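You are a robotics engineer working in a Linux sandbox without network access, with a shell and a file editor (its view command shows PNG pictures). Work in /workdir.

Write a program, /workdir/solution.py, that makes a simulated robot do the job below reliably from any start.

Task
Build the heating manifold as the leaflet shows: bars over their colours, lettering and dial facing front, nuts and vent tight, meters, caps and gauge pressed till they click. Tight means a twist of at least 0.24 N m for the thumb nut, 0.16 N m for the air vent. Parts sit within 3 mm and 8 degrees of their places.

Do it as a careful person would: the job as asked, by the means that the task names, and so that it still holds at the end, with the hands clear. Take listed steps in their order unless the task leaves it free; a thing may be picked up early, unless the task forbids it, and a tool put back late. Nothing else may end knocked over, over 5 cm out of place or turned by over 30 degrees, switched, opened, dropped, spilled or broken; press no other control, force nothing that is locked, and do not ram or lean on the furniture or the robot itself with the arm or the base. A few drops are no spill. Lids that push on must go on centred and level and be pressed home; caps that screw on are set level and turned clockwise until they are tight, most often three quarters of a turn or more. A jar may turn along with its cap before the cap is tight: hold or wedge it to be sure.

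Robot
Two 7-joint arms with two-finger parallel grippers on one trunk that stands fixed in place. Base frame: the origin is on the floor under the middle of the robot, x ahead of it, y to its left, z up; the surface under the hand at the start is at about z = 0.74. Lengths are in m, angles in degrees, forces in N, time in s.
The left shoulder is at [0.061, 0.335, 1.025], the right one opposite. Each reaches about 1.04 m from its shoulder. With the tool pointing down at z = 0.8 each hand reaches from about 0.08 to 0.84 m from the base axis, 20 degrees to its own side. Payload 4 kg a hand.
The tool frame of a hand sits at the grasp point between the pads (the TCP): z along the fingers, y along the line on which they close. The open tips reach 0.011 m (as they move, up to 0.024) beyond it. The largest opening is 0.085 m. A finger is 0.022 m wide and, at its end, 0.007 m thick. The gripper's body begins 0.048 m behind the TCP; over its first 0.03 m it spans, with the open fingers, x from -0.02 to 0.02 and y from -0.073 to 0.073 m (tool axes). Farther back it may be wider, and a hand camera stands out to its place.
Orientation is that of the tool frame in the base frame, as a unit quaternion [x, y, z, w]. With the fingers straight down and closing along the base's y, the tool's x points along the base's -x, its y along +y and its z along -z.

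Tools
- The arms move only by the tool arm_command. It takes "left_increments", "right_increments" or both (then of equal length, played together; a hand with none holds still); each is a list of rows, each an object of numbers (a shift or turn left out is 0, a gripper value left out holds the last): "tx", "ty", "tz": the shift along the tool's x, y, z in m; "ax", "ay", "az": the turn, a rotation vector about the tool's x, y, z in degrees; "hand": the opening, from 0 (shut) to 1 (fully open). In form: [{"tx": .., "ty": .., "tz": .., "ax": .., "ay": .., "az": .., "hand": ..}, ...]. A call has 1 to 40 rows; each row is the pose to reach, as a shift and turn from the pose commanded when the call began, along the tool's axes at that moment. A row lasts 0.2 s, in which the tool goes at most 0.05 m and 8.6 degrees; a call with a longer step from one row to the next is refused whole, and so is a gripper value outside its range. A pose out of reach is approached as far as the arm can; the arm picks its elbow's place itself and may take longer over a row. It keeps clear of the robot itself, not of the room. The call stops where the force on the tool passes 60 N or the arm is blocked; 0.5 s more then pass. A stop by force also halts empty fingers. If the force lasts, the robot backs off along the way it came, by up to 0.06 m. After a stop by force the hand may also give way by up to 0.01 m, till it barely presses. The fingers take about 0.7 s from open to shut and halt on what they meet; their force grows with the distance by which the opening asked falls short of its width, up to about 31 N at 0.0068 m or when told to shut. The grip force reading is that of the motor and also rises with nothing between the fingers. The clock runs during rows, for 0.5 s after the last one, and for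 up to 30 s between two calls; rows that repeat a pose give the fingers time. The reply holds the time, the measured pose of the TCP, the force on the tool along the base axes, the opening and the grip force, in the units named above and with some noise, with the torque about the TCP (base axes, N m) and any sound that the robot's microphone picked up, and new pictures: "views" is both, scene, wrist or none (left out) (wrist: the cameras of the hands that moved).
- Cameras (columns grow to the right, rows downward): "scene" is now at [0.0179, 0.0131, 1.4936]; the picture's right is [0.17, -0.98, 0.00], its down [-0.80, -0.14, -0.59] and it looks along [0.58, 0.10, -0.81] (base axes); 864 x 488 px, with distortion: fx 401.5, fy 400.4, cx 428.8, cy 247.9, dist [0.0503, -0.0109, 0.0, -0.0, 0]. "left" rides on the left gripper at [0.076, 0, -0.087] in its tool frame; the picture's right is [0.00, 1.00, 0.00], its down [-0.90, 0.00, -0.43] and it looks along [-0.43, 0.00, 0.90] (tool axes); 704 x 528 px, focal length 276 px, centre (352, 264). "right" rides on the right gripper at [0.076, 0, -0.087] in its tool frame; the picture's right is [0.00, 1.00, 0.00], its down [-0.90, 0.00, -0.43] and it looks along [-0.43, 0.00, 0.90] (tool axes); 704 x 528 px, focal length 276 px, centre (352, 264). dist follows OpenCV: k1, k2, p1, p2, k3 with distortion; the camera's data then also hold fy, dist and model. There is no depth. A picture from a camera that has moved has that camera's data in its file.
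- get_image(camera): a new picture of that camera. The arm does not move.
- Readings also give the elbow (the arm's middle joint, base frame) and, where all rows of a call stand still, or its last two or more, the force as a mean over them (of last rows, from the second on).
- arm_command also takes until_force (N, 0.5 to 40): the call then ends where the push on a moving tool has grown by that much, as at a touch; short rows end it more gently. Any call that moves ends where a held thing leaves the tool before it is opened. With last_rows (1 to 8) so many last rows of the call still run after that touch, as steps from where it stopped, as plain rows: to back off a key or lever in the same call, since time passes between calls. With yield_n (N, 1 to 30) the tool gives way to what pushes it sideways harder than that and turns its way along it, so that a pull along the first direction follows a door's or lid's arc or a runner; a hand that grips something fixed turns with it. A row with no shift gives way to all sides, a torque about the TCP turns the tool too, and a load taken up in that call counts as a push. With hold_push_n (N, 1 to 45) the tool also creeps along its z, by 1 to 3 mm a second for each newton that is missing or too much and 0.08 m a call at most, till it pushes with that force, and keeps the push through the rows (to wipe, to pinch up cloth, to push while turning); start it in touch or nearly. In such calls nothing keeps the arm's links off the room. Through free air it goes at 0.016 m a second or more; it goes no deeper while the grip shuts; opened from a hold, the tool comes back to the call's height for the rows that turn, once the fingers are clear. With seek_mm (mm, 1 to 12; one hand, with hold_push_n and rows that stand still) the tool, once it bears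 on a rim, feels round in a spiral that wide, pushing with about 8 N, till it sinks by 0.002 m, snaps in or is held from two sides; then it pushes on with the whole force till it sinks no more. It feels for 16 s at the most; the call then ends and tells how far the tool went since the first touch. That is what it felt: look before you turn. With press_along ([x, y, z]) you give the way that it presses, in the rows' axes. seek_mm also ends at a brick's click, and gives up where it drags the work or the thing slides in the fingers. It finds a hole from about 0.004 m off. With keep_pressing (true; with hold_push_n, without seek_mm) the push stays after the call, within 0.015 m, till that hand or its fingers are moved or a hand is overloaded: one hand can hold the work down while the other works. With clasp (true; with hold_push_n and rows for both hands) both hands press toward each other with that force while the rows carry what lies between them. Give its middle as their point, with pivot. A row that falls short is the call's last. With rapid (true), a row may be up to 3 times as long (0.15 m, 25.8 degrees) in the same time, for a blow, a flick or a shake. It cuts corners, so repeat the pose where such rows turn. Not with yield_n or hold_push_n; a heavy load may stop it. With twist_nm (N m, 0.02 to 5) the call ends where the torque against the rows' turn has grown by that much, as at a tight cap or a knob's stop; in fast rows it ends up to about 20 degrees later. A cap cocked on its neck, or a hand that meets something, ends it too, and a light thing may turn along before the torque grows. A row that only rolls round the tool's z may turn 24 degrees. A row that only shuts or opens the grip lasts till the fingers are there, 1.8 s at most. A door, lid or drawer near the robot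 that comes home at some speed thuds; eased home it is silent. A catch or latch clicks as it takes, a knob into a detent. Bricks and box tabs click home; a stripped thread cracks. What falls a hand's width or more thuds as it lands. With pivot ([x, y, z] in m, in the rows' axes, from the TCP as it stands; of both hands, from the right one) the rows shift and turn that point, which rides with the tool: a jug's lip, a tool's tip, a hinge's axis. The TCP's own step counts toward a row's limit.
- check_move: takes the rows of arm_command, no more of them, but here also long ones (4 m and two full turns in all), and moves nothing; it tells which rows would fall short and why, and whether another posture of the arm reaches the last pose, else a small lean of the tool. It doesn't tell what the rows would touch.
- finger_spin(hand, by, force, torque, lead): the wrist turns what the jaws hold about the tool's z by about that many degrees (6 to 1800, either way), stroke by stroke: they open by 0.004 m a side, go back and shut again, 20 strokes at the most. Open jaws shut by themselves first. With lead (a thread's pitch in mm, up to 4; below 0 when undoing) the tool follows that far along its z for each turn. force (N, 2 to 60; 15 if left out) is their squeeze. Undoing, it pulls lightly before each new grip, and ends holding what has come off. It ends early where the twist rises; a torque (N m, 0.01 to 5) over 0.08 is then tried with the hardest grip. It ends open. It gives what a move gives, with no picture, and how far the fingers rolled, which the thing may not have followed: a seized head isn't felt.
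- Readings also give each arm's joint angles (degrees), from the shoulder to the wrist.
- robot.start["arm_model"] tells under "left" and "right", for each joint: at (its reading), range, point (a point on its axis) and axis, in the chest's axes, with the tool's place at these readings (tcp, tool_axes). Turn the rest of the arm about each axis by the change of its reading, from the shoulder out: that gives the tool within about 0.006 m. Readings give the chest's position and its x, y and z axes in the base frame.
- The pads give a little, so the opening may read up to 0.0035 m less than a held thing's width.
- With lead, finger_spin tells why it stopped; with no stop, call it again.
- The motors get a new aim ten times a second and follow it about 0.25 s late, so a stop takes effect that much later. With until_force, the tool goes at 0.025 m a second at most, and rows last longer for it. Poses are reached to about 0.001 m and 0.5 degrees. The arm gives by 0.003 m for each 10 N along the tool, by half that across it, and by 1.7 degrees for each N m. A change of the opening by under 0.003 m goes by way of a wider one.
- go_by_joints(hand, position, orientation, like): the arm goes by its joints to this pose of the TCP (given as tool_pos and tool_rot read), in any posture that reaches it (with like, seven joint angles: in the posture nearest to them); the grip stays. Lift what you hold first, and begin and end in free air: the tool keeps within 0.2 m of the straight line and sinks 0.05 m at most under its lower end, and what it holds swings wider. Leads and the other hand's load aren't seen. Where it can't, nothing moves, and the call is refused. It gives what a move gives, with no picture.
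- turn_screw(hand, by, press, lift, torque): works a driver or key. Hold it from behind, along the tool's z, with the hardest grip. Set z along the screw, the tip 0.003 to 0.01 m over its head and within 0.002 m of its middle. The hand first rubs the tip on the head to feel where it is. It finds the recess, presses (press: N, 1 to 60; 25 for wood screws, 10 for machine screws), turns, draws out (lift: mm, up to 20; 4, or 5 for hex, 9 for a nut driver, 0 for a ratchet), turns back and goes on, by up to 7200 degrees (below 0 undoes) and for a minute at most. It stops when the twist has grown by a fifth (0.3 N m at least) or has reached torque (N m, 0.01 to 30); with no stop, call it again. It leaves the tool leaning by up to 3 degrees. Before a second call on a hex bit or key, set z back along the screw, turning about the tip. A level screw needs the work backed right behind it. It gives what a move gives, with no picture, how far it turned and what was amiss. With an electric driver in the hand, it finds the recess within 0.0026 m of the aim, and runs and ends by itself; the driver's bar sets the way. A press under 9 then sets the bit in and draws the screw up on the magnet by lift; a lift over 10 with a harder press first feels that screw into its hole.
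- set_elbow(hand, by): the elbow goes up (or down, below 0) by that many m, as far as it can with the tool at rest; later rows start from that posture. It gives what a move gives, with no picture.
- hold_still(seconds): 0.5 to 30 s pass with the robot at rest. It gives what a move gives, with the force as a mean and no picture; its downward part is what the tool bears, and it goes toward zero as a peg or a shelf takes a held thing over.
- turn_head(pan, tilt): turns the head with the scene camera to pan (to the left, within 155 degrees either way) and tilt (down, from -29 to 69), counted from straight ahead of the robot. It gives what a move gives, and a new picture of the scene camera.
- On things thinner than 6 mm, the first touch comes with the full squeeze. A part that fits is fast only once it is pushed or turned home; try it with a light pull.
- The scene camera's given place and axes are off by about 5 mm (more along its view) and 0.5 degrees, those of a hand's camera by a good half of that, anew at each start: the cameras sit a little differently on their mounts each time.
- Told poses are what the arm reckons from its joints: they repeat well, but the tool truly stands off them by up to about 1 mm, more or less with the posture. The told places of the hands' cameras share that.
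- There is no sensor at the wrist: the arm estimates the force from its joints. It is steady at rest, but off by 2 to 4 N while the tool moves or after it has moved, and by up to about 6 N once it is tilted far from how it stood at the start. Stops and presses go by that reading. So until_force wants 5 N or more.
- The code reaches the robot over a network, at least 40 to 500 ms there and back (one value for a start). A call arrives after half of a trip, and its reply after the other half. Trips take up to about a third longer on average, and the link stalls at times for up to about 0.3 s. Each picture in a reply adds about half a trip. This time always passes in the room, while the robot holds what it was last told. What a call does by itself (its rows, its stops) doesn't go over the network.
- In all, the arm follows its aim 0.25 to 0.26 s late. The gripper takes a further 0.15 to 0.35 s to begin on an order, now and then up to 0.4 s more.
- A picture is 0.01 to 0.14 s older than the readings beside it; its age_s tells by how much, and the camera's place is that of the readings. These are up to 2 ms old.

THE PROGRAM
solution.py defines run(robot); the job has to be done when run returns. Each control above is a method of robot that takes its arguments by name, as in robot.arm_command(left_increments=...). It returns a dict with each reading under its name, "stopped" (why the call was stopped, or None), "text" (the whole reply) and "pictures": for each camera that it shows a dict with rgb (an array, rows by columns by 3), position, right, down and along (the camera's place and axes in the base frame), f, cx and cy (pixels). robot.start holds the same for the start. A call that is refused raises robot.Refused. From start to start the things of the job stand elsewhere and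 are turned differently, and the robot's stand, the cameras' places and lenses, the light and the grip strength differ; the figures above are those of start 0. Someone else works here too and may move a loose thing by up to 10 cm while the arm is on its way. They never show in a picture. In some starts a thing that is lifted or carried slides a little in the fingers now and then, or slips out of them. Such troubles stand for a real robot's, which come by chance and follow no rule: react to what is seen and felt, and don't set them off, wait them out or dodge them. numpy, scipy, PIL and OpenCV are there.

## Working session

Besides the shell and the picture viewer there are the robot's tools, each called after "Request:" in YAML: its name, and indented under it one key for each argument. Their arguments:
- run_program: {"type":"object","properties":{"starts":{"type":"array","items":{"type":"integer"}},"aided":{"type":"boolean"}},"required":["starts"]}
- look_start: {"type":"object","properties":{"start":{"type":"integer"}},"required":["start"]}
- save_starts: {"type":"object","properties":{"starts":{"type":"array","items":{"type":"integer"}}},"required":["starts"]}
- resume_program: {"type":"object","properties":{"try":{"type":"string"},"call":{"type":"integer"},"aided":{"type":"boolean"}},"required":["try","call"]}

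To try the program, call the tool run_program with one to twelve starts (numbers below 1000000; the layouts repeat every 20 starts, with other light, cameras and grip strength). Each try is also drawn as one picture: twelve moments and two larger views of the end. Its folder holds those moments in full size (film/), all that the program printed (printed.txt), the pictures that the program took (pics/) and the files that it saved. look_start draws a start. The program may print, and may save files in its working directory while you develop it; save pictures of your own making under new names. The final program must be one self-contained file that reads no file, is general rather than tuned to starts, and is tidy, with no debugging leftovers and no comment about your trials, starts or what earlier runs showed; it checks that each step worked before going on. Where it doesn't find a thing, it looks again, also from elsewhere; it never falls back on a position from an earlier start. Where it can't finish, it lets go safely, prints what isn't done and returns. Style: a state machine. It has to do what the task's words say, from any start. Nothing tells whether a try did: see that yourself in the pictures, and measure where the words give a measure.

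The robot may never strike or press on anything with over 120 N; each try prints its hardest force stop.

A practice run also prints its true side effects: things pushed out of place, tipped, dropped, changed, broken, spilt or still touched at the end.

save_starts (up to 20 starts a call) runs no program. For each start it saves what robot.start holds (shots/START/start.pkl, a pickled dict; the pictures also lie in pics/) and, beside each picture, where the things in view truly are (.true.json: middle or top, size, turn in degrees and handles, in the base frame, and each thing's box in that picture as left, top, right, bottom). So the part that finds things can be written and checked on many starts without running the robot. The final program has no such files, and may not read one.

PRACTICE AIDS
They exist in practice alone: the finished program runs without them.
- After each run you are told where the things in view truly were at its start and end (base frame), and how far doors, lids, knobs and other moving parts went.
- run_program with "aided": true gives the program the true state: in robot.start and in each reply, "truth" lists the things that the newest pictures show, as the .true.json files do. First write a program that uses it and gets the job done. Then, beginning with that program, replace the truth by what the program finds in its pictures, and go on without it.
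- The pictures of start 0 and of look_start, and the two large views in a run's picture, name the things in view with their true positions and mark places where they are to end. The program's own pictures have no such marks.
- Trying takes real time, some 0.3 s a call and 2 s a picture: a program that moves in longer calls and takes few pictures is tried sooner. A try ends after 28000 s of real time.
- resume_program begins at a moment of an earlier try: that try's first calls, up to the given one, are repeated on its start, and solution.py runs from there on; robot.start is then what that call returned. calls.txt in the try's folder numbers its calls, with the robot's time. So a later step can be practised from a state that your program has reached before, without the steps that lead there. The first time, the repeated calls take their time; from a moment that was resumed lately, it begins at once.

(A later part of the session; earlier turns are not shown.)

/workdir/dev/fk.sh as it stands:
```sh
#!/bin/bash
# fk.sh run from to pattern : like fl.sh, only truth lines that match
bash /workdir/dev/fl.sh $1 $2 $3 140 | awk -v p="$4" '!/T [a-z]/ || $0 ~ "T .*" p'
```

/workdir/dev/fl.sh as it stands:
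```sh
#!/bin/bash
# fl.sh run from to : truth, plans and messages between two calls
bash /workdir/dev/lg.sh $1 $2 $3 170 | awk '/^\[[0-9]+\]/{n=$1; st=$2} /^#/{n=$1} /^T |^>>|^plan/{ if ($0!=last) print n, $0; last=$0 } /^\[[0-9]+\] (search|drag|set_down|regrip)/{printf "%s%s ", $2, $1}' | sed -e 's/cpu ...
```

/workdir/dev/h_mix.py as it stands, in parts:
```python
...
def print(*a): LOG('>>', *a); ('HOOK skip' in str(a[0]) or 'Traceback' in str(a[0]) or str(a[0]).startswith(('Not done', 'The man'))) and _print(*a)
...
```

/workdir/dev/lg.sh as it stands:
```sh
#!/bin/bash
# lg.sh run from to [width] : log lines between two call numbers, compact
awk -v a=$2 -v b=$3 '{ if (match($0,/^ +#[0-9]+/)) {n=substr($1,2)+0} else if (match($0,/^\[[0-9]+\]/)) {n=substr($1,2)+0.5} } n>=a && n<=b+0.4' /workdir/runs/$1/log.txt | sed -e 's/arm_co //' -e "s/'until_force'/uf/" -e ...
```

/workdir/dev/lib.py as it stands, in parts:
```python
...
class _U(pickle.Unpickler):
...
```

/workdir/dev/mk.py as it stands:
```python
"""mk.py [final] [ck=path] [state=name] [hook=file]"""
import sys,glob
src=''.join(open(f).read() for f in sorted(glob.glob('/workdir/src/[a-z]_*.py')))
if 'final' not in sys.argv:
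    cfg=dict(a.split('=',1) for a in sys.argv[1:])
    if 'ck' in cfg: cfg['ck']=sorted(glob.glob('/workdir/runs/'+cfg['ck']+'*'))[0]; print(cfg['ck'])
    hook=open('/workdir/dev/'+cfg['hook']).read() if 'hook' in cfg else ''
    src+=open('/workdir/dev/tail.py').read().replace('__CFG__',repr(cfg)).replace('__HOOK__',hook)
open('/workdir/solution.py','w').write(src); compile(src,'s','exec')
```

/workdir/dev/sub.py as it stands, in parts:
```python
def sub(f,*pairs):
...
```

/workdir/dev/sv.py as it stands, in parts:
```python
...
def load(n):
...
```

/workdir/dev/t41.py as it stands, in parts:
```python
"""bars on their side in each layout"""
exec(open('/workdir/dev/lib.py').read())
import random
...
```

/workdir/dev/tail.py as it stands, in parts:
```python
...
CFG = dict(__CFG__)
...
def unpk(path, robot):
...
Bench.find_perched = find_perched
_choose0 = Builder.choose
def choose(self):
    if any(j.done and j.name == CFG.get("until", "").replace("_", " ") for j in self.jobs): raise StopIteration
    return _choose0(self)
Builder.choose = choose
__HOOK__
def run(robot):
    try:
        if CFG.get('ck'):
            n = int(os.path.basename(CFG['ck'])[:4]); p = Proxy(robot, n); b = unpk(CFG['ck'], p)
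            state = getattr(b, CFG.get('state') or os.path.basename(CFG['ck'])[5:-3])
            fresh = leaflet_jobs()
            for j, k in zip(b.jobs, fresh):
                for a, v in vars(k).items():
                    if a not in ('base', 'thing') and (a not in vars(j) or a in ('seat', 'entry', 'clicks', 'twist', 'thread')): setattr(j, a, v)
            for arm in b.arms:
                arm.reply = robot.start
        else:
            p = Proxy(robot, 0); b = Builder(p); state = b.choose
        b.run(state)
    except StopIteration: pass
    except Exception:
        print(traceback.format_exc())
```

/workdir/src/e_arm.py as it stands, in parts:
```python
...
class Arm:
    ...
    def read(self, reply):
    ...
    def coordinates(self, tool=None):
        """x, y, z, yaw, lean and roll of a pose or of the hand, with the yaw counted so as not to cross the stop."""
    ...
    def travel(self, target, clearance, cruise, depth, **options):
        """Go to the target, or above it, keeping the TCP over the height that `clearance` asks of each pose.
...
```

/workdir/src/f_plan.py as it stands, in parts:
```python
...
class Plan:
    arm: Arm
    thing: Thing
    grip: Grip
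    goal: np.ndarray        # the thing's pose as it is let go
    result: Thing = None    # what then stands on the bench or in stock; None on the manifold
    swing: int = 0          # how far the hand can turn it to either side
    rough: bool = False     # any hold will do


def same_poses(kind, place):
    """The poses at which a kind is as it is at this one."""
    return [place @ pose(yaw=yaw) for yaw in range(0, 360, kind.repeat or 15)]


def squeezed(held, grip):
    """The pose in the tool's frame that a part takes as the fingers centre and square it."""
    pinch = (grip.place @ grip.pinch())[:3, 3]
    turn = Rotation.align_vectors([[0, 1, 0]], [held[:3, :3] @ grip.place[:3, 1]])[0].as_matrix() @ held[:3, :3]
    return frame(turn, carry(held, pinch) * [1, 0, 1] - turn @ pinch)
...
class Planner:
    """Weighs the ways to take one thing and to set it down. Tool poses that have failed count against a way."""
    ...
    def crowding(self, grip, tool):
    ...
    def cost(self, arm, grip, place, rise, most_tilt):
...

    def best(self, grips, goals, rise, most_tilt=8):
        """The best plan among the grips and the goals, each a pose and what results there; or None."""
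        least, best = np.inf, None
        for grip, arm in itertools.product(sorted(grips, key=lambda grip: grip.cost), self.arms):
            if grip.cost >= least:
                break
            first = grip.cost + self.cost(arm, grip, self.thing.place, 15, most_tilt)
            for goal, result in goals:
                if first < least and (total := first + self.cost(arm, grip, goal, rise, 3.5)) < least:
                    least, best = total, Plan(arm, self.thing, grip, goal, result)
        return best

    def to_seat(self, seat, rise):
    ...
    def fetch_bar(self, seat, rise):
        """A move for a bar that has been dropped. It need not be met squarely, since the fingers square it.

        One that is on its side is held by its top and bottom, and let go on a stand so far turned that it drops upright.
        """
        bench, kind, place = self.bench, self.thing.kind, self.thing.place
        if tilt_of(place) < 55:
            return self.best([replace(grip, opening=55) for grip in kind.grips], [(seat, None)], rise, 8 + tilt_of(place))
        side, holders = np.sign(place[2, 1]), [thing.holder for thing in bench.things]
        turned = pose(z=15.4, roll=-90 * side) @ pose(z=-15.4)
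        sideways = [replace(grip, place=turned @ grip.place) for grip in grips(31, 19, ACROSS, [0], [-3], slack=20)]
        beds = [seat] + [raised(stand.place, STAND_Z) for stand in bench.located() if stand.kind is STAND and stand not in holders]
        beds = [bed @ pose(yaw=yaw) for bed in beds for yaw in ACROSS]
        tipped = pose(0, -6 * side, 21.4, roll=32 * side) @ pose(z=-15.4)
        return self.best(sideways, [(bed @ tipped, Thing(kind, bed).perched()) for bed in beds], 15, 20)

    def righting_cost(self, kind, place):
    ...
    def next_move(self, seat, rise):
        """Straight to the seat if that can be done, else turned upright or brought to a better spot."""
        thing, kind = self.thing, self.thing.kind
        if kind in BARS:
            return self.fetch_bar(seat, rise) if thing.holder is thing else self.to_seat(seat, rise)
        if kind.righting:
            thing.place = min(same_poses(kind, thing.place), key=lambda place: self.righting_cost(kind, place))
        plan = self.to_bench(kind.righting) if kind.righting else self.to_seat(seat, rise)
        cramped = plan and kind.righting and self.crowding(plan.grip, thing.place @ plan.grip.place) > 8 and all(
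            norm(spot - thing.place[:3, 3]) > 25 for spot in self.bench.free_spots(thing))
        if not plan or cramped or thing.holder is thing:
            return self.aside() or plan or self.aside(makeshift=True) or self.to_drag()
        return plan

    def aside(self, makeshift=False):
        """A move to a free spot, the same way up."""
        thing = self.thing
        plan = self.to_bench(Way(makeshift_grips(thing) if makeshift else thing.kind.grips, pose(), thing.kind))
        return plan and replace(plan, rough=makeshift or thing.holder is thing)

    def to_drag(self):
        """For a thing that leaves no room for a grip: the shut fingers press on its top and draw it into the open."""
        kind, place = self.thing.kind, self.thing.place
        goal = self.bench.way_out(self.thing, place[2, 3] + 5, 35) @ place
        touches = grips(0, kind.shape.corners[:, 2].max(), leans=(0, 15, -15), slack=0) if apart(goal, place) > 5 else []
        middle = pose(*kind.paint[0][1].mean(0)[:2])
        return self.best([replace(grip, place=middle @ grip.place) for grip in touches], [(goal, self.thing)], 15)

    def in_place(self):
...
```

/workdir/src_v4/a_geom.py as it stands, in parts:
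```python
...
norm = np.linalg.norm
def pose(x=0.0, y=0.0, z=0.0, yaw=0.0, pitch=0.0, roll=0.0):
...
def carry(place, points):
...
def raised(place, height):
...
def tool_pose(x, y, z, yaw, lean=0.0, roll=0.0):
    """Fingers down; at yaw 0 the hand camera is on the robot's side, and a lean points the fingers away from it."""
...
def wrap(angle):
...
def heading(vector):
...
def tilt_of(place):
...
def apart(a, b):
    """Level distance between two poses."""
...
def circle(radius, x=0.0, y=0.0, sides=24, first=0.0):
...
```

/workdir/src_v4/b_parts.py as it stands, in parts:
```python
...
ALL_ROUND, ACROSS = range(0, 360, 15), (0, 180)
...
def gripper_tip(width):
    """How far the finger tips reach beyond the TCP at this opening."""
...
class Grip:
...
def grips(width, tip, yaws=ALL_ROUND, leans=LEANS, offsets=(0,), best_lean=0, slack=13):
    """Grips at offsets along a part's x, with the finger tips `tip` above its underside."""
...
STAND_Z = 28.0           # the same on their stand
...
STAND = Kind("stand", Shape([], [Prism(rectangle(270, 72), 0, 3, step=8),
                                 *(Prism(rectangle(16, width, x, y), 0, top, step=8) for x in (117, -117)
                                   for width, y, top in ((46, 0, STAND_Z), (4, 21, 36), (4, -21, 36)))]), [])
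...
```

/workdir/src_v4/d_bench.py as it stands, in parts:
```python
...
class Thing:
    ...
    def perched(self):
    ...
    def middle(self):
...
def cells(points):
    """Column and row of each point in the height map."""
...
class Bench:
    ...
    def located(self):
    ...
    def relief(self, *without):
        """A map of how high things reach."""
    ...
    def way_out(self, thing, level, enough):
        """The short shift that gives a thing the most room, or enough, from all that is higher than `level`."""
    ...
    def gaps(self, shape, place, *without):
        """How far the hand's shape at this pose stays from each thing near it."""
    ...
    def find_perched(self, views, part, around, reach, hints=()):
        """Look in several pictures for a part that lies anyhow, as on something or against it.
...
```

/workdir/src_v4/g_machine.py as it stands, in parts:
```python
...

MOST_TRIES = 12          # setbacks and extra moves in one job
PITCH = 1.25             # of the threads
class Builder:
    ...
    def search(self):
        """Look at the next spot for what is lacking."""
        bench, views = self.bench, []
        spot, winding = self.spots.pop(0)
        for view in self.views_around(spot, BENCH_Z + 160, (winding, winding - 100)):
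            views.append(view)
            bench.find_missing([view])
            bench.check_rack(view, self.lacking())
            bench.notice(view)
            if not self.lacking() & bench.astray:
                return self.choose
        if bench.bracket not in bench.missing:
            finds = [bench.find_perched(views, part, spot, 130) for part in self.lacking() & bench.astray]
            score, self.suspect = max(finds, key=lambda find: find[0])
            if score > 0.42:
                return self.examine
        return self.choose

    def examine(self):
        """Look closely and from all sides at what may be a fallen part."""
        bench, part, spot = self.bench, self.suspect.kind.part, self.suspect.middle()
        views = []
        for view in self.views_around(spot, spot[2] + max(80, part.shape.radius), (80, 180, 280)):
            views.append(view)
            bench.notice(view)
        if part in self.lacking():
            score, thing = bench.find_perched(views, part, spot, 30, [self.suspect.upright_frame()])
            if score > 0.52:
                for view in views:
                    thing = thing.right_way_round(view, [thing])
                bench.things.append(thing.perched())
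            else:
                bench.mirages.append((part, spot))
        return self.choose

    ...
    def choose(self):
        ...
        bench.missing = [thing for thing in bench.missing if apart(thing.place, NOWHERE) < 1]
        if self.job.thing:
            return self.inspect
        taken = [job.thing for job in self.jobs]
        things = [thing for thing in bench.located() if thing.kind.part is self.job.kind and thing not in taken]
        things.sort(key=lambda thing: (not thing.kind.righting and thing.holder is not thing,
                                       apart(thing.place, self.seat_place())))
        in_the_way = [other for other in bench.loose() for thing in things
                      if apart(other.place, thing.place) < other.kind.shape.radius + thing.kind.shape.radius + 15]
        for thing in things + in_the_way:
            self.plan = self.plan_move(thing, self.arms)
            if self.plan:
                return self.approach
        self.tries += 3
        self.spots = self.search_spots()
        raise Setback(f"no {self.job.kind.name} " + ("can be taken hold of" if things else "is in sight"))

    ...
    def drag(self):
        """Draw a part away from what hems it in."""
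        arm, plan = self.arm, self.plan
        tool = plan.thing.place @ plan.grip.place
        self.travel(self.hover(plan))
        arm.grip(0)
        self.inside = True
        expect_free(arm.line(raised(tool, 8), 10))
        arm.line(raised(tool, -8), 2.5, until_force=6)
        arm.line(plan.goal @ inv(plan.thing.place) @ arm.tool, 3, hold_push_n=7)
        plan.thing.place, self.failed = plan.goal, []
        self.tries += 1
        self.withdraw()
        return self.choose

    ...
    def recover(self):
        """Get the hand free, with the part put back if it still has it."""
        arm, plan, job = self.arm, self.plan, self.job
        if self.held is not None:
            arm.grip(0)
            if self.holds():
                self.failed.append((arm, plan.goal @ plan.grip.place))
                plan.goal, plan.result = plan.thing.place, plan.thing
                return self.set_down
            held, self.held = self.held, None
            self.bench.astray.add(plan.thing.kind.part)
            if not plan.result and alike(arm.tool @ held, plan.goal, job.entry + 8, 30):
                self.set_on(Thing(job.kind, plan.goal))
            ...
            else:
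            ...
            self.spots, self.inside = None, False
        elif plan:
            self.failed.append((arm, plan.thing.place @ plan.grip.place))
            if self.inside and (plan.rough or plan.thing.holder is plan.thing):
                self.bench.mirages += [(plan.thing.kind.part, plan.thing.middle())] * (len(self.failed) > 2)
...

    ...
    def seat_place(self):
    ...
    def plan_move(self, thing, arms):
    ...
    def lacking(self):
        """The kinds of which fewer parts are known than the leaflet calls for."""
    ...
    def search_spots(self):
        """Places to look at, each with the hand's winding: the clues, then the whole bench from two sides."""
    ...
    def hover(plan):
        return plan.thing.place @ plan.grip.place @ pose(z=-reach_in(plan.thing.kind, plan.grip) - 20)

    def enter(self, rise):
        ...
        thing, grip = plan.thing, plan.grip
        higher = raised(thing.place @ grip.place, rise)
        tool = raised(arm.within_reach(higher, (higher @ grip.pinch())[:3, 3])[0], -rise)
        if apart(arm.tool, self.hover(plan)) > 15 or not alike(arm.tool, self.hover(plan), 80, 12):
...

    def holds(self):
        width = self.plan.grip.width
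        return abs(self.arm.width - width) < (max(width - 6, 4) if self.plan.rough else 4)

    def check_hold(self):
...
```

View /tmp/a.png

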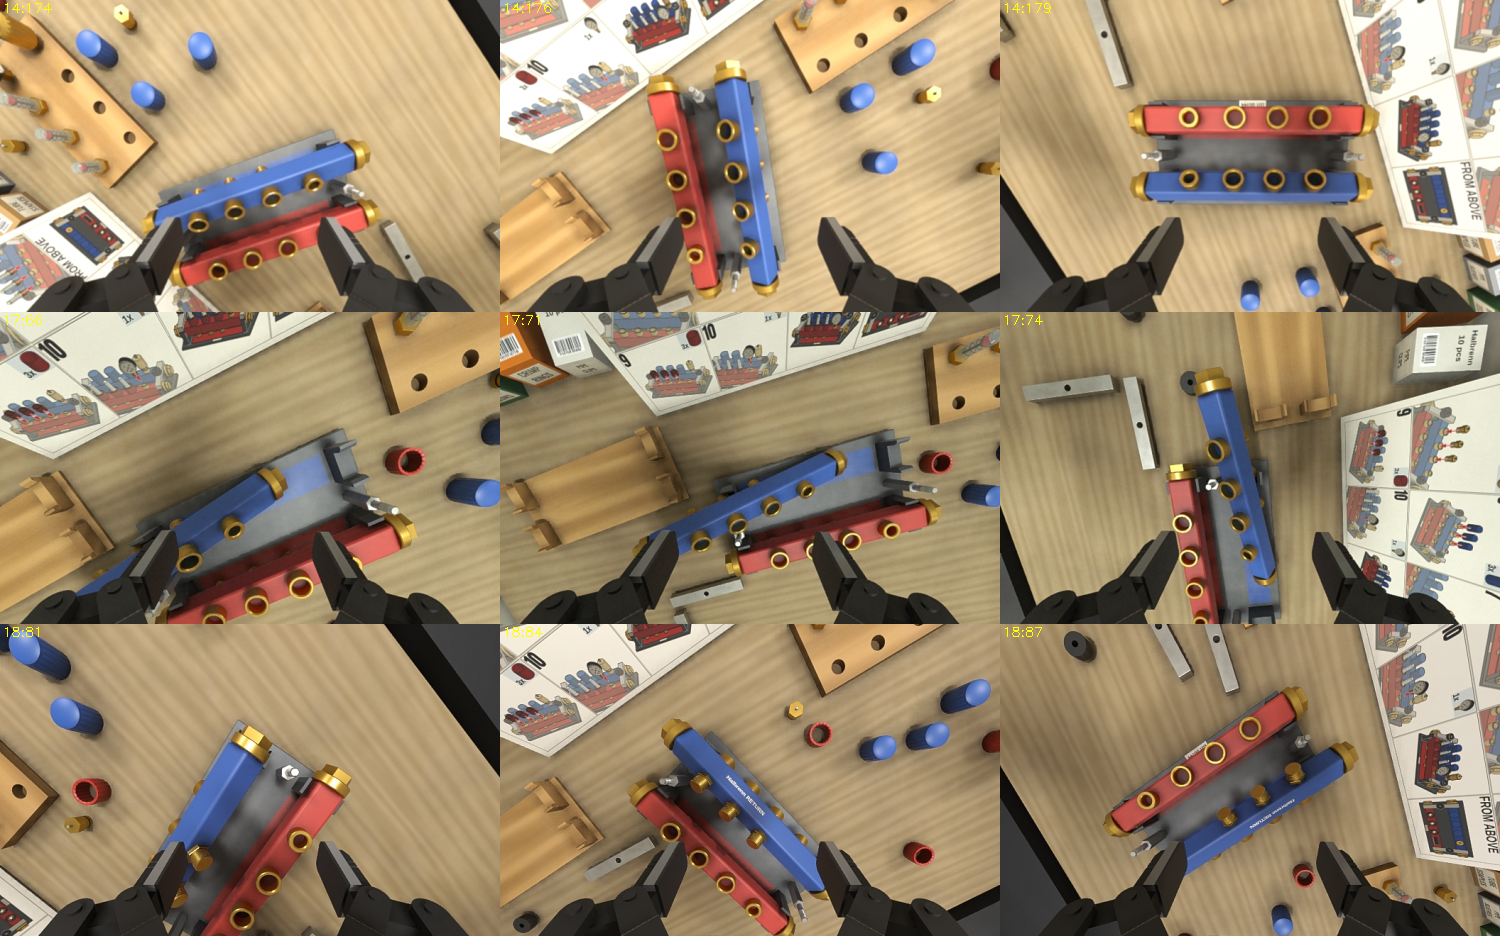

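```bash
cd /workdir && cp -r src src_v5 && cat dev/sub.py && cat > /tmp/e1.py <<'E'
exec(open('/workdir/dev/sub.py').read())
sub('f',
('''    rough: bool = False     # any hold will do
''','''    rough: bool = False     # any hold will do
    askew: float = 0.0      # how far the fingers meet a bar off square

    def tool(self):
        """The tool's pose as it takes hold."""
        return self.thing.place @ rolled(self.askew) @ self.grip.place


def rolled(angle):
    """A bar's turn about its own axis."""
    return pose(z=15.4, roll=angle) @ pose(z=-15.4)
'''),
('''    def best(self, grips, goals, rise, most_tilt=8):
        """The best plan among the grips and the goals, each a pose and what results there; or None."""
        least, best = np.inf, None
        for grip, arm in itertools.product(sorted(grips, key=lambda grip: grip.cost), self.arms):
            if grip.cost >= least:
                break
            first = grip.cost + self.cost(arm, grip, self.thing.place, 15, most_tilt)
            for goal, result in goals:
                if first < least and (total := first + self.cost(arm, grip, goal, rise, 3.5)) < least:
                    least, best = total, Plan(arm, self.thing, grip, goal, result)
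        return best
''','''    def best(self, grips, goals, rise, most_tilt=8, skews=(0,)):
        """The best plan among the grips and the goals, each a pose and what results there; or None."""
        least, best = np.inf, None
        for grip, arm, askew in itertools.product(sorted(grips, key=lambda grip: grip.cost), self.arms, skews):
            if grip.cost >= least:
                break
            first = grip.cost + 0.15 * askew ** 2 + self.cost(arm, grip, self.thing.place @ rolled(askew), 15, most_tilt)
            for goal, result in goals:
                if first < least and (total := first + self.cost(arm, grip, goal, rise, 3.5)) < least:
                    least, best = total, Plan(arm, self.thing, grip, goal, result, askew=askew)
        return best
'''),
('''        One that is on its side is held by its top and bottom, and let go on a stand so far turned that it drops upright.
        """
        bench, kind, place = self.bench, self.thing.kind, self.thing.place
        if tilt_of(place) < 55:
            return self.best([replace(grip, opening=55) for grip in kind.grips], [(seat, None)], rise, 8 + tilt_of(place))
        side, holders = np.sign(place[2, 1]), [thing.holder for thing in bench.things]
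        turned = pose(z=15.4, roll=-90 * side) @ pose(z=-15.4)
        sideways = [replace(grip, place=turned @ grip.place) for grip in grips(31, 19, ACROSS, [0], [-3], slack=20)]
        beds = [seat] + [raised(stand.place, STAND_Z) for stand in bench.located() if stand.kind is STAND and stand not in holders]
        beds = [bed @ pose(yaw=yaw) for bed in beds for yaw in ACROSS]
        tipped = pose(0, -6 * side, 21.4, roll=32 * side) @ pose(z=-15.4)
        return self.best(sideways, [(bed @ tipped, Thing(kind, bed).perched()) for bed in beds], 15, 20)
''','''        One that lies on its side or back is let go on a stand so far turned that it drops a quarter turn nearer upright.
        """
        bench, kind, roll = self.bench, self.thing.kind, heading(self.thing.place[2, [2, 1]])
        holders, skews = [thing.holder for thing in bench.things], (0, 7, -7, 14, -14, 20, -20)
        stands = [raised(stand.place, STAND_Z) for stand in bench.located() if stand.kind is STAND and stand not in holders]
        quarters = [quarter for quarter in (0, 90, -90, 180, -180) if abs(wrap(roll - quarter)) < 66]
        for quarter, beds in itertools.product(quarters, (stands, [seat])):
            if quarter:
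                holds = grips(31, 19, ACROSS, (0, 10, -10), [-3], slack=20)
                holds = [replace(grip, place=rolled(-quarter) @ grip.place) for grip in holds]
                side = np.sign(quarter)
                goals = [(bed @ pose(0, -6 * side, 6) @ rolled(quarter - 58 * side),
                          Thing(kind, bed @ rolled(quarter - 90 * side)).perched())
                         for bed in (bed @ pose(yaw=yaw) for bed in beds for yaw in ACROSS)]
                plan = self.best(holds, goals, 15, 12, skews)
            else:
                holds = grips(32, 8, ACROSS, slack=22) + [replace(grip, cost=grip.cost + 15) for grip in grips(32, 14, ACROSS, slack=20)]
                plan = self.best(holds, [(seat, None)], rise, 12, skews)
            if plan:
                return plan
        return None
'''),
('''        if not plan or cramped or thing.holder is thing:
''','''        if not plan or cramped or self.hemmed():
'''),
('''rough=makeshift or thing.holder is thing)
''','''rough=makeshift or self.hemmed())

    def hemmed(self):
        """Whether the thing lies on something by chance, or has rolled under something."""
        thing = self.thing
        if thing.holder:
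            return thing.holder is thing
        skin = carry(thing.place, thing.kind.shape.skin)
        return thing.kind.part in self.bench.astray and self.bench.relief(thing)[tuple(cells(skin).T[::-1])].max() > skin[:, 2].max()
'''))
sub('g',
('MOST_TRIES = 12 ','MOST_TRIES = 20 '),
('''            finds = [bench.find_perched(views, part, spot, 130) for part in self.lacking() & bench.astray]
            score, self.suspect = max(finds, key=lambda find: find[0])
            if score > 0.42:
''','''            finds = [bench.find_perched(views, part, spot, 130, [self.seat_place()] * (part is self.job.kind))
                     for part in self.lacking() & bench.astray]
            score, self.suspect = max(finds, key=lambda find: find[0])
            if score > 0.33:
'''),
('''            if score > 0.52:
''','''            if score > (0.41 if self.tries < MOST_TRIES / 2 else 0.33):
'''),
('''                      if apart(other.place, thing.place) < other.kind.shape.radius + thing.kind.shape.radius + 15]
''','''                      if norm(other.middle() - thing.middle()) < other.kind.shape.radius + 45]
'''),
('''        self.tries += 3
        self.spots = self.search_spots()
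''','''        self.tries += MOST_TRIES // 2
        self.spots, bench.mirages = self.search_spots(), []
'''),
('''        tool = plan.thing.place @ plan.grip.place
        self.travel(self.hover(plan))
''','''        tool = plan.tool()
        self.travel(self.hover(plan))
'''),
('''            self.failed.append((arm, plan.thing.place @ plan.grip.place))
''','''            self.failed.append((arm, plan.tool()))
'''),
('''        return plan.thing.place @ plan.grip.place @ pose(z=-reach_in''','''        return plan.tool() @ pose(z=-reach_in'''),
('''        higher = raised(thing.place @ grip.place, rise)
''','''        higher = raised(plan.tool(), rise)
'''),
('''        width = self.plan.grip.width
        return abs(self.arm.width - width) < (max(width - 6, 4) if self.plan.rough else 4)
''','''        plan, width = self.plan, self.plan.grip.width
        return abs(self.arm.width - width) < (max(width - 6, 4) if plan.rough else 4 + abs(plan.askew) / 3)
'''))
E
python3 /tmp/e1.py; cat > /tmp/t51.py <<'E'
exec(open('/workdir/dev/lib.py').read())
for a in sys.argv[1:]:
    run,n=a.split(':'); run=run.replace('_','_start')
    B=_U(open(glob.glob(f'/workdir/runs/{run}/ck/{int(n):04d}_choose.pk')[0],'rb')).load(); b=B.bench
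    B.job=next(j for j in B.jobs if not j.done); taken=[j.thing for j in B.jobs]
    for thing in [t for t in b.located() if t.kind.part is B.job.kind and t not in taken]:
        t=time.time(); p=B.plan_move(thing,B.arms)
        print(a,B.job.name,thing.kind.name,thing.middle().round(),round(tilt_of(thing.place)),'%.1fs'%(time.time()-t),end=' ')
        if p:
            pl=Planner(b,B.arms,thing,[])
            print(p.arm.side,'askew',p.askew,'w',p.grip.width,p.grip.opening,'rough',p.rough,'tool',p.arm.coordinates(p.tool()).round(),'crowd %.0f'%pl.crowding(p.grip,p.tool()),'goal',p.goal[:3,3].round(),round(tilt_of(p.goal)),p.arm.coordinates(p.goal@p.grip.place).round(),p.result and round(tilt_of(p.result.place)))
        else: print(None)
E
python3 /tmp/t51.py 030_14:179 030_17:74 030_18:87 030_14:77 030_14:108 030_14:147 030_13:382 030_400:305; ls runs/030_start400/ck | sed -n '/^030/,/^032/p' | tr '\n' ' '
```

```text
def sub(f,*pairs):
    f='/workdir/src/'+[x for x in __import__('os').listdir('/workdir/src') if x.startswith(f+'_')][0] if len(f)==1 else f
    s=open(f).read()
    for a,b in pairs:
        assert s.count(a)>=1,(f,a)
        s=s.replace(a,b)
    open(f,'w').write(s)
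030_14:179 blue bar blue bar [578.   5. 800.] 32 0.5s left askew -14 w 32 54 rough False tool [580.  11. 818. 157.  -0.  18.] crowd 9 goal [579.   3. 782.] 0 [579.   3. 813. 157.   0.   0.] None
030_17:74 blue bar blue bar [622. 167. 803.] 36 0.8s left askew -14 w 32 54 rough False tool [615. 162. 820.  97.  14. -20.] crowd 19 goal [625.  67. 782.] 0 [625.  67. 813.  90.   0.   0.] None
030_18:87 blue bar blue bar [545.  38. 803.] 130 0.3s left askew 0 w 31 51 rough False tool [549.  17. 822. 185.  -7. -40.] crowd 0 goal [727. 418. 776.] 32 [711. 417. 805. 280.  -5.  58.] 0
030_14:77 red bar red bar [496. 405. 764.] 89 0.2s left askew 0 w 31 51 rough False tool [499. 407. 791. 274.  -2.   1.] crowd 0 goal [614.  88. 790.] 32 [622. 100. 818. 157.  -0.  58.] 0
030_14:108 red bar red bar [613.  84. 800.] 33 0.1s left askew 0 w 32 54 rough False tool [608.  74. 817. 157.  -0. -33.] crowd 0 goal [613.  86. 782.] 0 [613.  86. 813. 157.  -0.   0.] None
030_14:147 blue bar blue bar [600. 349. 759.] 91 0.2s left askew 0 w 31 51 rough False tool [597. 353. 786. 246.  -2.   1.] crowd 0 goal [731. 394. 776.] 32 [716. 390. 804.  92.  -0. -58.] 0
030_13:382 cap 3 cap on its side [600. 107. 769.] 2 36.9s None
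0302_grasp.pk 0311_set_down.pk 0319_approach.pk 0319_choose.pk 0322_grasp.pk Traceback (most recent call last):
  File "/tmp/t51.py", line 4, in <module>
    B=_U(open(glob.glob(f'/workdir/runs/{run}/ck/{int(n):04d}_choose.pk')[0],'rb')).load(); b=B.bench
              ~~~~~~~~~~~~~~~~~~~~~~~~~~~~~~~~~~~~~~~~~~~~~~~~~~~~~~~~~~~^^^
IndexError: list index out of range
```

```bash
cd /workdir && cat > /tmp/e2.py <<'E'
exec(open('/workdir/dev/sub.py').read())
sub('f',
('''        kind, place = self.thing.kind, self.thing.place
        goal = self.bench.way_out(self.thing, place[2, 3] + 5, 35) @ place
        touches = grips(0, kind.shape.corners[:, 2].max(), leans=(0, 15, -15), slack=0) if apart(goal, place) > 5 else []
        middle = pose(*kind.paint[0][1].mean(0)[:2])
        return self.best([replace(grip, place=middle @ grip.place) for grip in touches], [(goal, self.thing)], 15)
''','''        def free(goal):
            return all(self.bench.gaps(kind.shape, raised(place + share * (goal - place), 3), thing).min() > -1.5
                       for share in (0.5, 1))

        def handiness(goal):
            return min(grip.cost + self.cost(arm, grip, goal, 15, 8) for grip in kind.grips for arm in self.arms)

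        thing, kind, place = self.thing, self.thing.kind, self.thing.place
        goals = filter(free, [pose(*shift) @ place for distance in (25, 45) for shift in circle(distance, sides=12)])
        top = pose(*kind.paint[0][1].mean(0)[:2], kind.shape.corners[:, 2].max())
        touches = [Grip(top @ tool_pose(0, 0, 1 + np.hypot(lean, roll) / 6, yaw, lean, roll) @ pose(z=-gripper_tip(0)),
                        0, 0, 0.06 * (lean ** 2 + roll ** 2))
                   for yaw, lean, roll in itertools.product(ALL_ROUND, (0, 14, -14, 27, -27), (0, 14, -14, 27, -27))]
        plans = (self.best(touches, [(goal, thing)], 15) for goal in sorted(goals, key=handiness)[:3])
        return next(filter(None, plans), None)
'''))
E
python3 /tmp/e2.py; python3 /tmp/t51.py 030_13:382; ls runs/030_start400/ck | sed -n '/^02[89]/,/^031/p' | tr '\n' ' '
```

```text
030_13:382 cap 3 cap on its side [600. 107. 769.] 2 43.4s left askew 0 w 0 0 rough False tool [600.  95. 813. 190.  -2. -26.] crowd 22 goal [600.  80. 752.] 2 [600.  70. 813. 190.  -2. -26.] 2
0283_approach.pk 0283_choose.pk 0283_inspect.pk 0285_grasp.pk 0290_carry.pk 0292_recover.pk 0295_choose.pk 0295_search.pk 0298_approach.pk 0298_choose.pk 0302_grasp.pk 0311_set_down.pk 
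```

```bash
cd /workdir && python3 /tmp/t51.py 030_400:298 && python3 - <<'E'
exec(open('/workdir/dev/sub.py').read())
sub('/workdir/dev/mk.py',("""cfg['ck']=sorted(glob.glob('/workdir/runs/'+cfg['ck']+'*'))[0]; print(cfg['ck'])""","""cfg['ck']=[sorted(glob.glob('/workdir/runs/'+c+'*'))[0] for c in cfg['ck'].split(',')]; print(cfg['ck'])"""))
sub('/workdir/dev/tail.py',("""        if CFG.get('ck'):
""","""        if CFG.get('ck'):
            CFG['ck'] = min(CFG['ck'], key=lambda c: sum(norm(a.tool[:3, 3] + a.datum - 1000 * np.array(robot.start[a.side + '_tool_pos'])) for a in unpk(c, None).arms))
"""),
("""    if any(j.done and j.name == CFG.get("until", "").replace("_", " ") for j in self.jobs): raise StopIteration
""","""    if any(j.done and j.name == CFG.get("until", "").replace("_", " ") for j in self.jobs): raise StopIteration
    if CFG.get("until") == "one":
        _SEEN1.append(sum(j.done for j in self.jobs))
        if _SEEN1[-1] > _SEEN1[0]: raise StopIteration
"""),
("_choose0 = Builder.choose\n","_choose0, _SEEN1 = Builder.choose, []\n"))
E
python3 dev/mk.py ck=030_start14/ck/0179_choose,030_start17/ck/0074_choose,030_start18/ck/0087_choose,030_start13/ck/0382_choose,030_start400/ck/0298_choose until=one
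```

```text
030_400:298 air vent air vent on its side [ 673. -116.  755.] 0 2.8s right askew 0 w 31 38 rough True tool [ 673. -119.  768.  271.  -10.    0.] crowd 10 goal [430. -10. 740.] 0 [422. -15. 768. 210. -10.   0.] 0
['/workdir/runs/030_start14/ck/0179_choose.pk', '/workdir/runs/030_start17/ck/0074_choose.pk', '/workdir/runs/030_start18/ck/0087_choose.pk', '/workdir/runs/030_start13/ck/0382_choose.pk', '/workdir/runs/030_start400/ck/0298_choose.pk']
```

Request:
resume_program:
  try: "030_start17"
  call: 74
  aided: true

```text
start 17: the program ran to its end; ended at 280 s after 45 calls; force stops 0; side effects: none; picture: runs/031_start17/film.png
truly, at the start (base frame, m): manifold bracket middle [0.58, 0.068, 0.789], turned -90.0 degrees; red manifold bar middle [0.735, 0.406, 0.78], turned -86.0 degrees; blue manifold bar middle [0.663, 0.401, 0.78], turned -86.0 degrees; clamp strap middle [0.471, 0.292, 0.748], turned 0.0 degrees; clamp strap middle [0.375, 0.355, 0.748], turned -89.0 degrees; red lock collar middle [0.38, 0.023, 0.752], turned 29.0 degrees; valve insert middle [0.614, -0.416, 0.755], turned 164.0 degrees; red lock collar middle [0.763, -0.434, 0.752], turned 81.0 degrees; valve insert middle [0.631, -0.28, 0.755], turned 44.0 degrees; red lock collar middle [0.589, -0.138, 0.752], turned -112.0 degrees; valve insert middle [0.835, -0.23, 0.755], turned 120.0 degrees; thumb nut middle [0.559, 0.342, 0.749], turned 73.0 degrees; thumb nut middle [0.488, 0.451, 0.749], turned 103.0 degrees; flow meter middle [0.735, -0.178, 0.775], turned -91.0 degrees; blue valve cap middle [0.517, -0.202, 0.759], turned -115.0 degrees; flow meter middle [0.734, -0.238, 0.775], turned -91.0 degrees
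truly, at the end (base frame, m): manifold bracket middle [0.58, 0.068, 0.789], turned -90.0 degrees; red manifold bar middle [0.535, 0.069, 0.794], turned -90.0 degrees; blue manifold bar middle [0.625, 0.066, 0.794], turned -90.0 degrees; clamp strap middle [0.471, 0.292, 0.748], turned 0.0 degrees; clamp strap middle [0.375, 0.355, 0.748], turned -89.0 degrees; red lock collar middle [0.38, 0.023, 0.752], turned 29.0 degrees; valve insert middle [0.614, -0.416, 0.755], turned 164.0 degrees; red lock collar middle [0.763, -0.434, 0.752], turned 81.0 degrees; valve insert middle [0.631, -0.28, 0.755], turned 44.0 degrees; red lock collar middle [0.589, -0.138, 0.752], turned -112.0 degrees; valve insert middle [0.835, -0.23, 0.755], turned 120.0 degrees; thumb nut middle [0.559, 0.342, 0.749], turned 73.0 degrees; thumb nut middle [0.488, 0.451, 0.749], turned 103.0 degrees; flow meter middle [0.735, -0.178, 0.775], turned -91.0 degrees; blue valve cap middle [0.517, -0.202, 0.759], turned -115.0 degrees; flow meter middle [0.734, -0.238, 0.775], turned -91.0 degrees
blue bar: stopped in row 1 (left hand): the held thing left the tool; the commanded pose is now the measured one
```

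Request:
resume_program:
  try: "030_start18"
  call: 87
  aided: true

```text
start 18: the program ran to its end; ended at 338 s after 35 calls; force stops 0; side effects: none; picture: runs/032_start18/film.png
truly, at the start (base frame, m): manifold bracket middle [0.518, 0.076, 0.789], turned -168.0 degrees; red manifold bar middle [0.73, 0.418, 0.78], turned -89.0 degrees; blue manifold bar middle [0.658, 0.417, 0.78], turned -89.0 degrees; clamp strap middle [0.521, 0.321, 0.748], turned -173.0 degrees; clamp strap middle [0.589, 0.277, 0.748], turned -3.0 degrees; red lock collar middle [0.589, -0.107, 0.752], turned -179.0 degrees; valve insert middle [0.642, -0.437, 0.755], turned -40.0 degrees; red lock collar middle [0.437, -0.34, 0.752], turned 123.0 degrees; valve insert middle [0.638, -0.092, 0.755], turned 53.0 degrees; red lock collar middle [0.334, -0.161, 0.752], turned 5.0 degrees; valve insert middle [0.81, -0.23, 0.755], turned -91.0 degrees; thumb nut middle [0.404, 0.341, 0.749], turned -100.0 degrees; thumb nut middle [0.581, 0.502, 0.749], turned -70.0 degrees; flow meter middle [0.72, -0.174, 0.775], turned -92.0 degrees; blue valve cap middle [0.526, -0.17, 0.759], turned -116.0 degrees; flow meter middle [0.718, -0.234, 0.775], turned -92.0 degrees
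truly, at the end (base frame, m): manifold bracket middle [0.518, 0.076, 0.789], turned -168.0 degrees; red manifold bar middle [0.508, 0.12, 0.794], turned -168.0 degrees; blue manifold bar middle [0.528, 0.033, 0.794], turned -168.0 degrees; clamp strap middle [0.521, 0.321, 0.748], turned -173.0 degrees; clamp strap middle [0.589, 0.277, 0.748], turned -3.0 degrees; red lock collar middle [0.589, -0.107, 0.752], turned -179.0 degrees; valve insert middle [0.642, -0.437, 0.755], turned -40.0 degrees; red lock collar middle [0.437, -0.34, 0.752], turned 123.0 degrees; valve insert middle [0.638, -0.092, 0.755], turned 53.0 degrees; red lock collar middle [0.334, -0.161, 0.752], turned 5.0 degrees; valve insert middle [0.81, -0.23, 0.755], turned -91.0 degrees; thumb nut middle [0.404, 0.341, 0.749], turned -100.0 degrees; thumb nut middle [0.581, 0.502, 0.749], turned -70.0 degrees; flow meter middle [0.72, -0.174, 0.775], turned -92.0 degrees; blue valve cap middle [0.526, -0.17, 0.759], turned -116.0 degrees; flow meter middle [0.718, -0.234, 0.775], turned -92.0 degrees
```

```bash
cd /workdir; ls runs | tail -3; bash dev/fk.sh 031_start17 0 900 "bar" | cut -c1-170 | head -30;  bash dev/fk.sh 032_start18 0 900 "bar" | cut -c1-170 | head -50
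```

```text
030_start408
031_start17
032_start18
[74] plan left blue bar [627,170,793,-91,36] 97 lean 14  
[74] T red bar [535,69,794,-90,0]
[74] T blue bar [621,166,805,-83,35]
#78 plan left blue bar [628,171,794,-91,36] 98 lean 14  
#81 T blue bar [624,167,806,-82,25]
#82 T blue bar [622,167,825,-82,24]
[83] T blue bar [624,83,803,-90,43]
#86 >> blue bar: stopped in row 1 : the held thing left the tool
search[89] #93 >> hunt 130 blue bar s0.77  [624,83,803] 43
#100 >> hunt 30 blue bar s0.88  [623,83,801] 44
[100] plan left blue bar [614,83,792,-91,44] 96 lean -8  
#104 plan left blue bar [614,84,793,-91,44] 103 lean -15  
#108 T blue bar [626,84,804,-91,28]
#109 T blue bar [624,83,822,-92,28]
#111 T blue bar [625,69,873,-91,4]
#112 T blue bar [625,67,849,-91,1]
[113] T blue bar [624,68,823,-91,1]
#114 T blue bar [625,67,795,-90,1]
[87] plan left blue bar [543,46,810,13,129] 185 lean -7 RELAY blue bar[729,418,768,-89,0] 
[87] T red bar [508,120,794,-168,0]
[87] T blue bar [544,37,806,-168,131]
#90 plan left blue bar [541,46,811,14,129] 186 lean -6 RELAY blue bar[729,418,768,-89,0] 
#94 T blue bar [544,35,826,-168,131]
set_down[95] [95] T blue bar [545,26,866,-171,110]
#96 T blue bar [607,260,859,-117,97]
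#97 T blue bar [708,414,856,-80,91]
#98 T blue bar [732,419,867,-88,33]
#99 T blue bar [732,419,822,-88,33]
#100 T blue bar [733,419,804,-90,33]
#101 T blue bar [734,419,787,-90,33]
#102 T blue bar [728,419,784,-90,16]
#103 T blue bar [726,418,784,-90,17]
[106] plan left blue bar [729,418,768,-89,0] 271 lean 0  
#109 plan left blue bar [731,416,768,-89,0] 271 lean 0  
#112 T blue bar [731,419,780,-89,0]
#113 T blue bar [732,418,802,-89,0]
[114] T blue bar [556,115,878,-151,0]
#115 T blue bar [528,32,845,-168,0]
[116] T blue bar [528,32,819,-167,0]
#117 T blue bar [529,32,794,-168,0]
```

```bash
cd /workdir && bash dev/lg.sh 031_start17 78 87 200 | grep -v "^fit\|^match"; bash dev/lg.sh 031_start17 104 114 200| grep -v "^match" | cut -c1-150
```

```text
#78 t189 l n8 pic -> [596.4,145.9,875.6] w85.1 F[1.9,0.2,1.1] g0 T0.08 j3,7 -17,25 ey239   
plan blue bar left blue bar [628.9,171.1,794,-91.5,36] hand yaw 98 lean 14  cpu 0.6
[78] grasp blue bar
#79 t191 l n1 -> [596.3,145.7,875.1] w54.4 F[0.8,0.4,2] g0 T0.13 j3,7 -17,25 ey238   
#80 t193 l n2 -> [604.2,152.5,857.1] w54.4 F[-0.4,-0.4,0.2] g0 T-0.13 j3,7 -16,25 ey237   
#81 t195 l n9 {uf: 12} -> [616,162.8,821.3] w54.4 F[0.1,-0.1,0.9] g0 T-0.18 j3,7 -14,23 ey233   
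T blue manifold bar [624,167,806,-82,25]
#82 t197 l n1 -> [617.8,162.1,824.3] w31.8 F[2.8,0.1,4.9] g40 T0.08 j3,7 -14,23 ey233   
T blue manifold bar [622,167,825,-82,24]
#83 t199 l n4 -> [615.4,162.4,843.4] w31.8 F[-0.4,-0.1,-4.6] g40 T-0.25 j3,7 -16,26 ey239   
[83] carry blue bar
T blue manifold bar [624,83,803,-90,43]
#84 t201 l n7 -> [624.3,85,875.8] w26.3 F[-0.1,0,1.1] g2 T0.08 j3,7 -28,48 ey263   
#85 t203 set_el l n0 {'by': 0.3} -> [623.9,84.8,876.2] w0.0 F[-1,1.5,0.6] g32 T0.0 j3,7 -5,60 ey212   
#86 t204 l n1 pic -> [623.7,85.4,875.9] w0.0 F[0.3,1,-0.3] g32 T-0.01 j3,7 -5,60 ey212 @ 1 : the held thing left the tool  
>> blue bar: stopped in row 1 : the held thing left the tool; the commanded pose is now the measured one
[86] recover blue bar
#87 t205 l n1 -> [623.8,84.7,876.3] w0.0 F[1,0.6,0.2] g32 T-0.1 j3,7 -5,60 ey212   
#104 t252 l n9 pic -> [658,97.6,875.9] w85.1 F[-1.1,1.8,0.6] g0 T0.13 j3,7 -24,70 ey274   
plan blue bar left blue bar [614.3,84,793.2,-91.4,44.2] hand yaw 103 lean -15  cpu 0.3
[104] grasp blue bar
#105 t254 l n4 -> [665.4,112.4,873.6] w85.1 F[-2.6,3.6,0] g0 T0.41 j3,7 -29,73 ey316   
#106 t255 l n1 -> [665.9,113.4,873.4] w54.4 F[0.2,4.2,-0.2] g0 T0.15 j3,7 -29,73 ey317   
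#107 t256 l n2 -> [652.6,106.7,857.4] w54.4 F[-1.3,3.2,0.9] g0 T0.31 j3,7 -28,72 ey309   
#108 t259 l n10 {uf: 12} -> [633.5,91.5,821] w54.4 F[0,3.5,0.3] g0 T0.24 j3,7 -28,70 ey296   
T blue manifold bar [626,84,804,-91,28]
#109 t261 l n1 -> [636.4,92.4,824.3] w32.6 F[2.6,2.8,3.3] g40 T0.32 j3,7 -28,69 ey298   
T blue manifold bar [624,83,822,-92,28]
#110 t263 l n4 -> [634.4,91.3,842.8] w31.8 F[-0.4,2.1,-7.2] g40 T0.32 j3,7 -28,69 ey297   
[110] carry blue bar
#111 t264 set_el l n0 {'by': 0.3} -> [633.7,92,842.6] w31.8 F[-2.2,4.1,-7.4] g40 T0.33 j3,7 -18,72 ey289   
T blue manifold bar [625,69,873,-91,4]
#112 t267 l n8 -> [626.2,77.2,896.5] w31.8 F[-1.9,4.3,-5.6] g40 T0.18 j3,7 -19,76 ey311   
T blue manifold bar [625,67,849,-91,1]
#113 t268 l n3 pic -> [625,75,872.5] w31.8 F[-1.9,2.6,-6.7] g40 T0.06 j3,7 -19,78 ey311   
fit follow_slide d [0.7,-0.2,-1.5,0,1] at [625.1,67.8,856.1] q0.63
fit follow_slide d [2.1,-0,-2.3,0,3.9] at [625,66.8,852.4] q0.62
fit follow_slide d [0.3,0.2,-1.8,-0,3] at [624.7,68.3,846.3] q0.38
fit follow_slide d [1.2,0,-1.2,0,1.7] at [624.9,67.3,841.1] q0.33
fit follow_slide d [3.1,0.1,0.4,0,0.1] at [624.9,70.5,853.1] q0.48
fit follow_slide d [-1.1,-0,-0.2,0,2.1] at [624.9,63.5,856.5] q0.40
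fit track d [-0.2,-0.1,0.4,-0.1,0] at [579.9,67.6,740] q0.68
[113] seat blue bar
T blue manifold bar [624,68,823,-91,1]
#114 t270 l n4 -> [624.5,76,845.4] w31.8 F[-1.9,3,-5] g40 T0.12 j3,7 -19,79 ey314   
T blue manifold bar [625,67,795,-90,1]
```

Request:
resume_program:
  try: "030_start13"
  call: 382
  aided: true

```text
start 13: the program ran to its end; ended at 1410 s after 116 calls; force stops 0; side effects: none; picture: runs/033_start13/film.png
truly, at the start (base frame, m): manifold bracket middle [0.609, 0.008, 0.789], turned -88.0 degrees; red manifold bar middle [0.789, 0.362, 0.78], turned -87.0 degrees; blue manifold bar middle [0.717, 0.358, 0.78], turned -87.0 degrees; clamp strap middle [0.494, 0.275, 0.748], turned -48.0 degrees; clamp strap middle [0.742, 0.045, 0.748], turned 0.0 degrees; red lock collar middle [0.752, -0.064, 0.752], turned 69.0 degrees; valve insert middle [0.547, -0.241, 0.755], turned -33.0 degrees; red lock collar middle [0.746, -0.494, 0.752], turned 6.0 degrees; valve insert middle [0.743, -0.117, 0.755], turned -161.0 degrees; red lock collar middle [0.687, -0.519, 0.752], turned 150.0 degrees; valve insert middle [0.462, -0.32, 0.755], turned 10.0 degrees; thumb nut middle [0.636, 0.347, 0.749], turned -105.0 degrees; thumb nut middle [0.645, 0.417, 0.749], turned 85.0 degrees; flow meter middle [0.78, -0.225, 0.775], turned -92.0 degrees; blue valve cap middle [0.525, -0.188, 0.759], turned -87.0 degrees; flow meter middle [0.778, -0.285, 0.775], turned -92.0 degrees
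truly, at the end (base frame, m): manifold bracket middle [0.609, 0.008, 0.789], turned -88.0 degrees; red manifold bar middle [0.565, 0.006, 0.794], turned -88.0 degrees; blue manifold bar middle [0.655, 0.011, 0.794], turned -88.0 degrees; clamp strap middle [0.615, -0.117, 0.814], turned -87.0 degrees; clamp strap middle [0.604, 0.132, 0.814], turned 92.0 degrees; red lock collar middle [0.752, -0.064, 0.752], turned 69.0 degrees; red lock collar middle [0.746, -0.494, 0.752], turned 6.0 degrees; red lock collar middle [0.687, -0.519, 0.752], turned 150.0 degrees; thumb nut middle [0.604, 0.133, 0.838], turned -132.0 degrees; thumb nut middle [0.615, -0.117, 0.838], turned -32.0 degrees; flow meter middle [0.78, -0.225, 0.775], turned -92.0 degrees; blue valve cap middle [0.656, -0.011, 0.831], turned -124.0 degrees; flow meter middle [0.778, -0.285, 0.775], turned -92.0 degrees; blue valve cap middle [0.653, 0.039, 0.831], turned 48.0 degrees; flow meter middle [0.776, -0.345, 0.775], turned -92.0 degrees; blue valve cap middle [0.651, 0.089, 0.831], turned 153.0 degrees
cap 3: the cap on its side is not where it was
cap 3: the cap upside down is not where it was
```

```bash
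cd /workdir; bash dev/fk.sh 033_start13 0 900 "cap" | cut -c1-170 | head -50
```

```text
[382] plan left cap on its side [600,105,752,85,2] 190 lean -2 RELAY cap on its side[600,105,752,85,2] 
[382] T blue valve cap [600,106,769,174,90]
#384 plan left cap on its side [599,105,752,84,2] 189 lean -2 RELAY cap on its side[599,105,752,84,2] 
drag[384] #388 T blue valve cap [601,91,775,-155,129]
#390 T blue valve cap [600,91,776,-156,132]
#391 T blue valve cap [596,73,771,-152,180]
[393] plan right cap on its side [599,80,752,84,2] 189 lean -2 RELAY cap on its side[599,80,752,84,2] 
#398 >> cap 3: the cap on its side is not where it was
#398 plan right cap on its side [599,80,752,84,2] 189 lean -2 RELAY cap on its side[599,80,752,84,2] 
search[398] #403 >> hunt 130 cap s0.64  upside down [595,74,768] 5
#411 >> hunt 30 cap s0.70  [594,72,771] 4
[411] plan right cap upside down [593,71,752,174,3] 190 lean -10 RELAY cap upside down[593,71,752,174,3] 
drag[416] #420 T blue valve cap [615,44,773,-154,169]
#422 T blue valve cap [616,37,773,-154,170]
#423 T blue valve cap [615,37,853,-154,170]
#424 T blue valve cap [601,67,769,134,90]
[425] plan left cap upside down [616,32,752,174,3] 190 lean -6 RELAY cap upside down[430,10,740,120,0] 
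#429 >> cap 3: the cap upside down is not where it was
#429 plan left cap upside down [616,32,752,174,3] 190 lean -6 RELAY cap upside down[430,10,740,120,0] 
search[429] #433 >> hunt 130 cap s0.75  on its side [601,66,770] 6
#440 >> hunt 30 cap s0.69  on its side [601,67,768] 2
[440] plan right cap on its side [601,68,751,-136,2] 179 lean -12 RELAY cap on its side[430,-10,740,-90,0] 
#444 plan right cap on its side [600,67,751,-136,2] 178 lean -0 RELAY cap on its side[430,-10,740,-90,0] 
#447 T blue valve cap [602,70,769,133,90]
#448 T blue valve cap [609,69,770,133,90]
#449 T blue valve cap [609,69,785,133,90]
#450 T blue valve cap [610,70,807,133,90]
set_down[451] [451] T blue valve cap [429,-9,783,179,89]
#452 T blue valve cap [430,-9,765,179,90]
#453 T blue valve cap [430,-8,757,179,90]
[458] plan left cap on its side [430,-10,740,-90,0] 270 lean 45 RELAY cap[430,-10,740,30,0] 
#463 plan left cap on its side [429,-8,740,-90,0] 270 lean 45 RELAY cap[430,-10,740,30,0] 
#467 T blue valve cap [429,-8,780,180,90]
set_down[468] [468] T blue valve cap [430,-4,779,153,70]
#469 T blue valve cap [429,0,779,80,53]
#470 T blue valve cap [434,1,779,7,44]
#471 T blue valve cap [438,-3,779,-65,36]
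#473 T blue valve cap [435,-7,780,-113,21]
#475 T blue valve cap [432,-9,785,-112,1]
#476 T blue valve cap [432,-9,769,-111,1]
#477 T blue valve cap [432,-9,760,-112,0]
[482] plan left cap [430,-10,740,30,0] 135 lean -0  
#485 plan left cap [432,-8,740,30,0] 135 lean -0  
#489 T blue valve cap [433,-8,781,-112,0]
[490] T blue valve cap [655,-11,884,-124,1]
[491] T blue valve cap [656,-12,866,-124,0]
#492 T blue valve cap [656,-11,832,-124,0]
```

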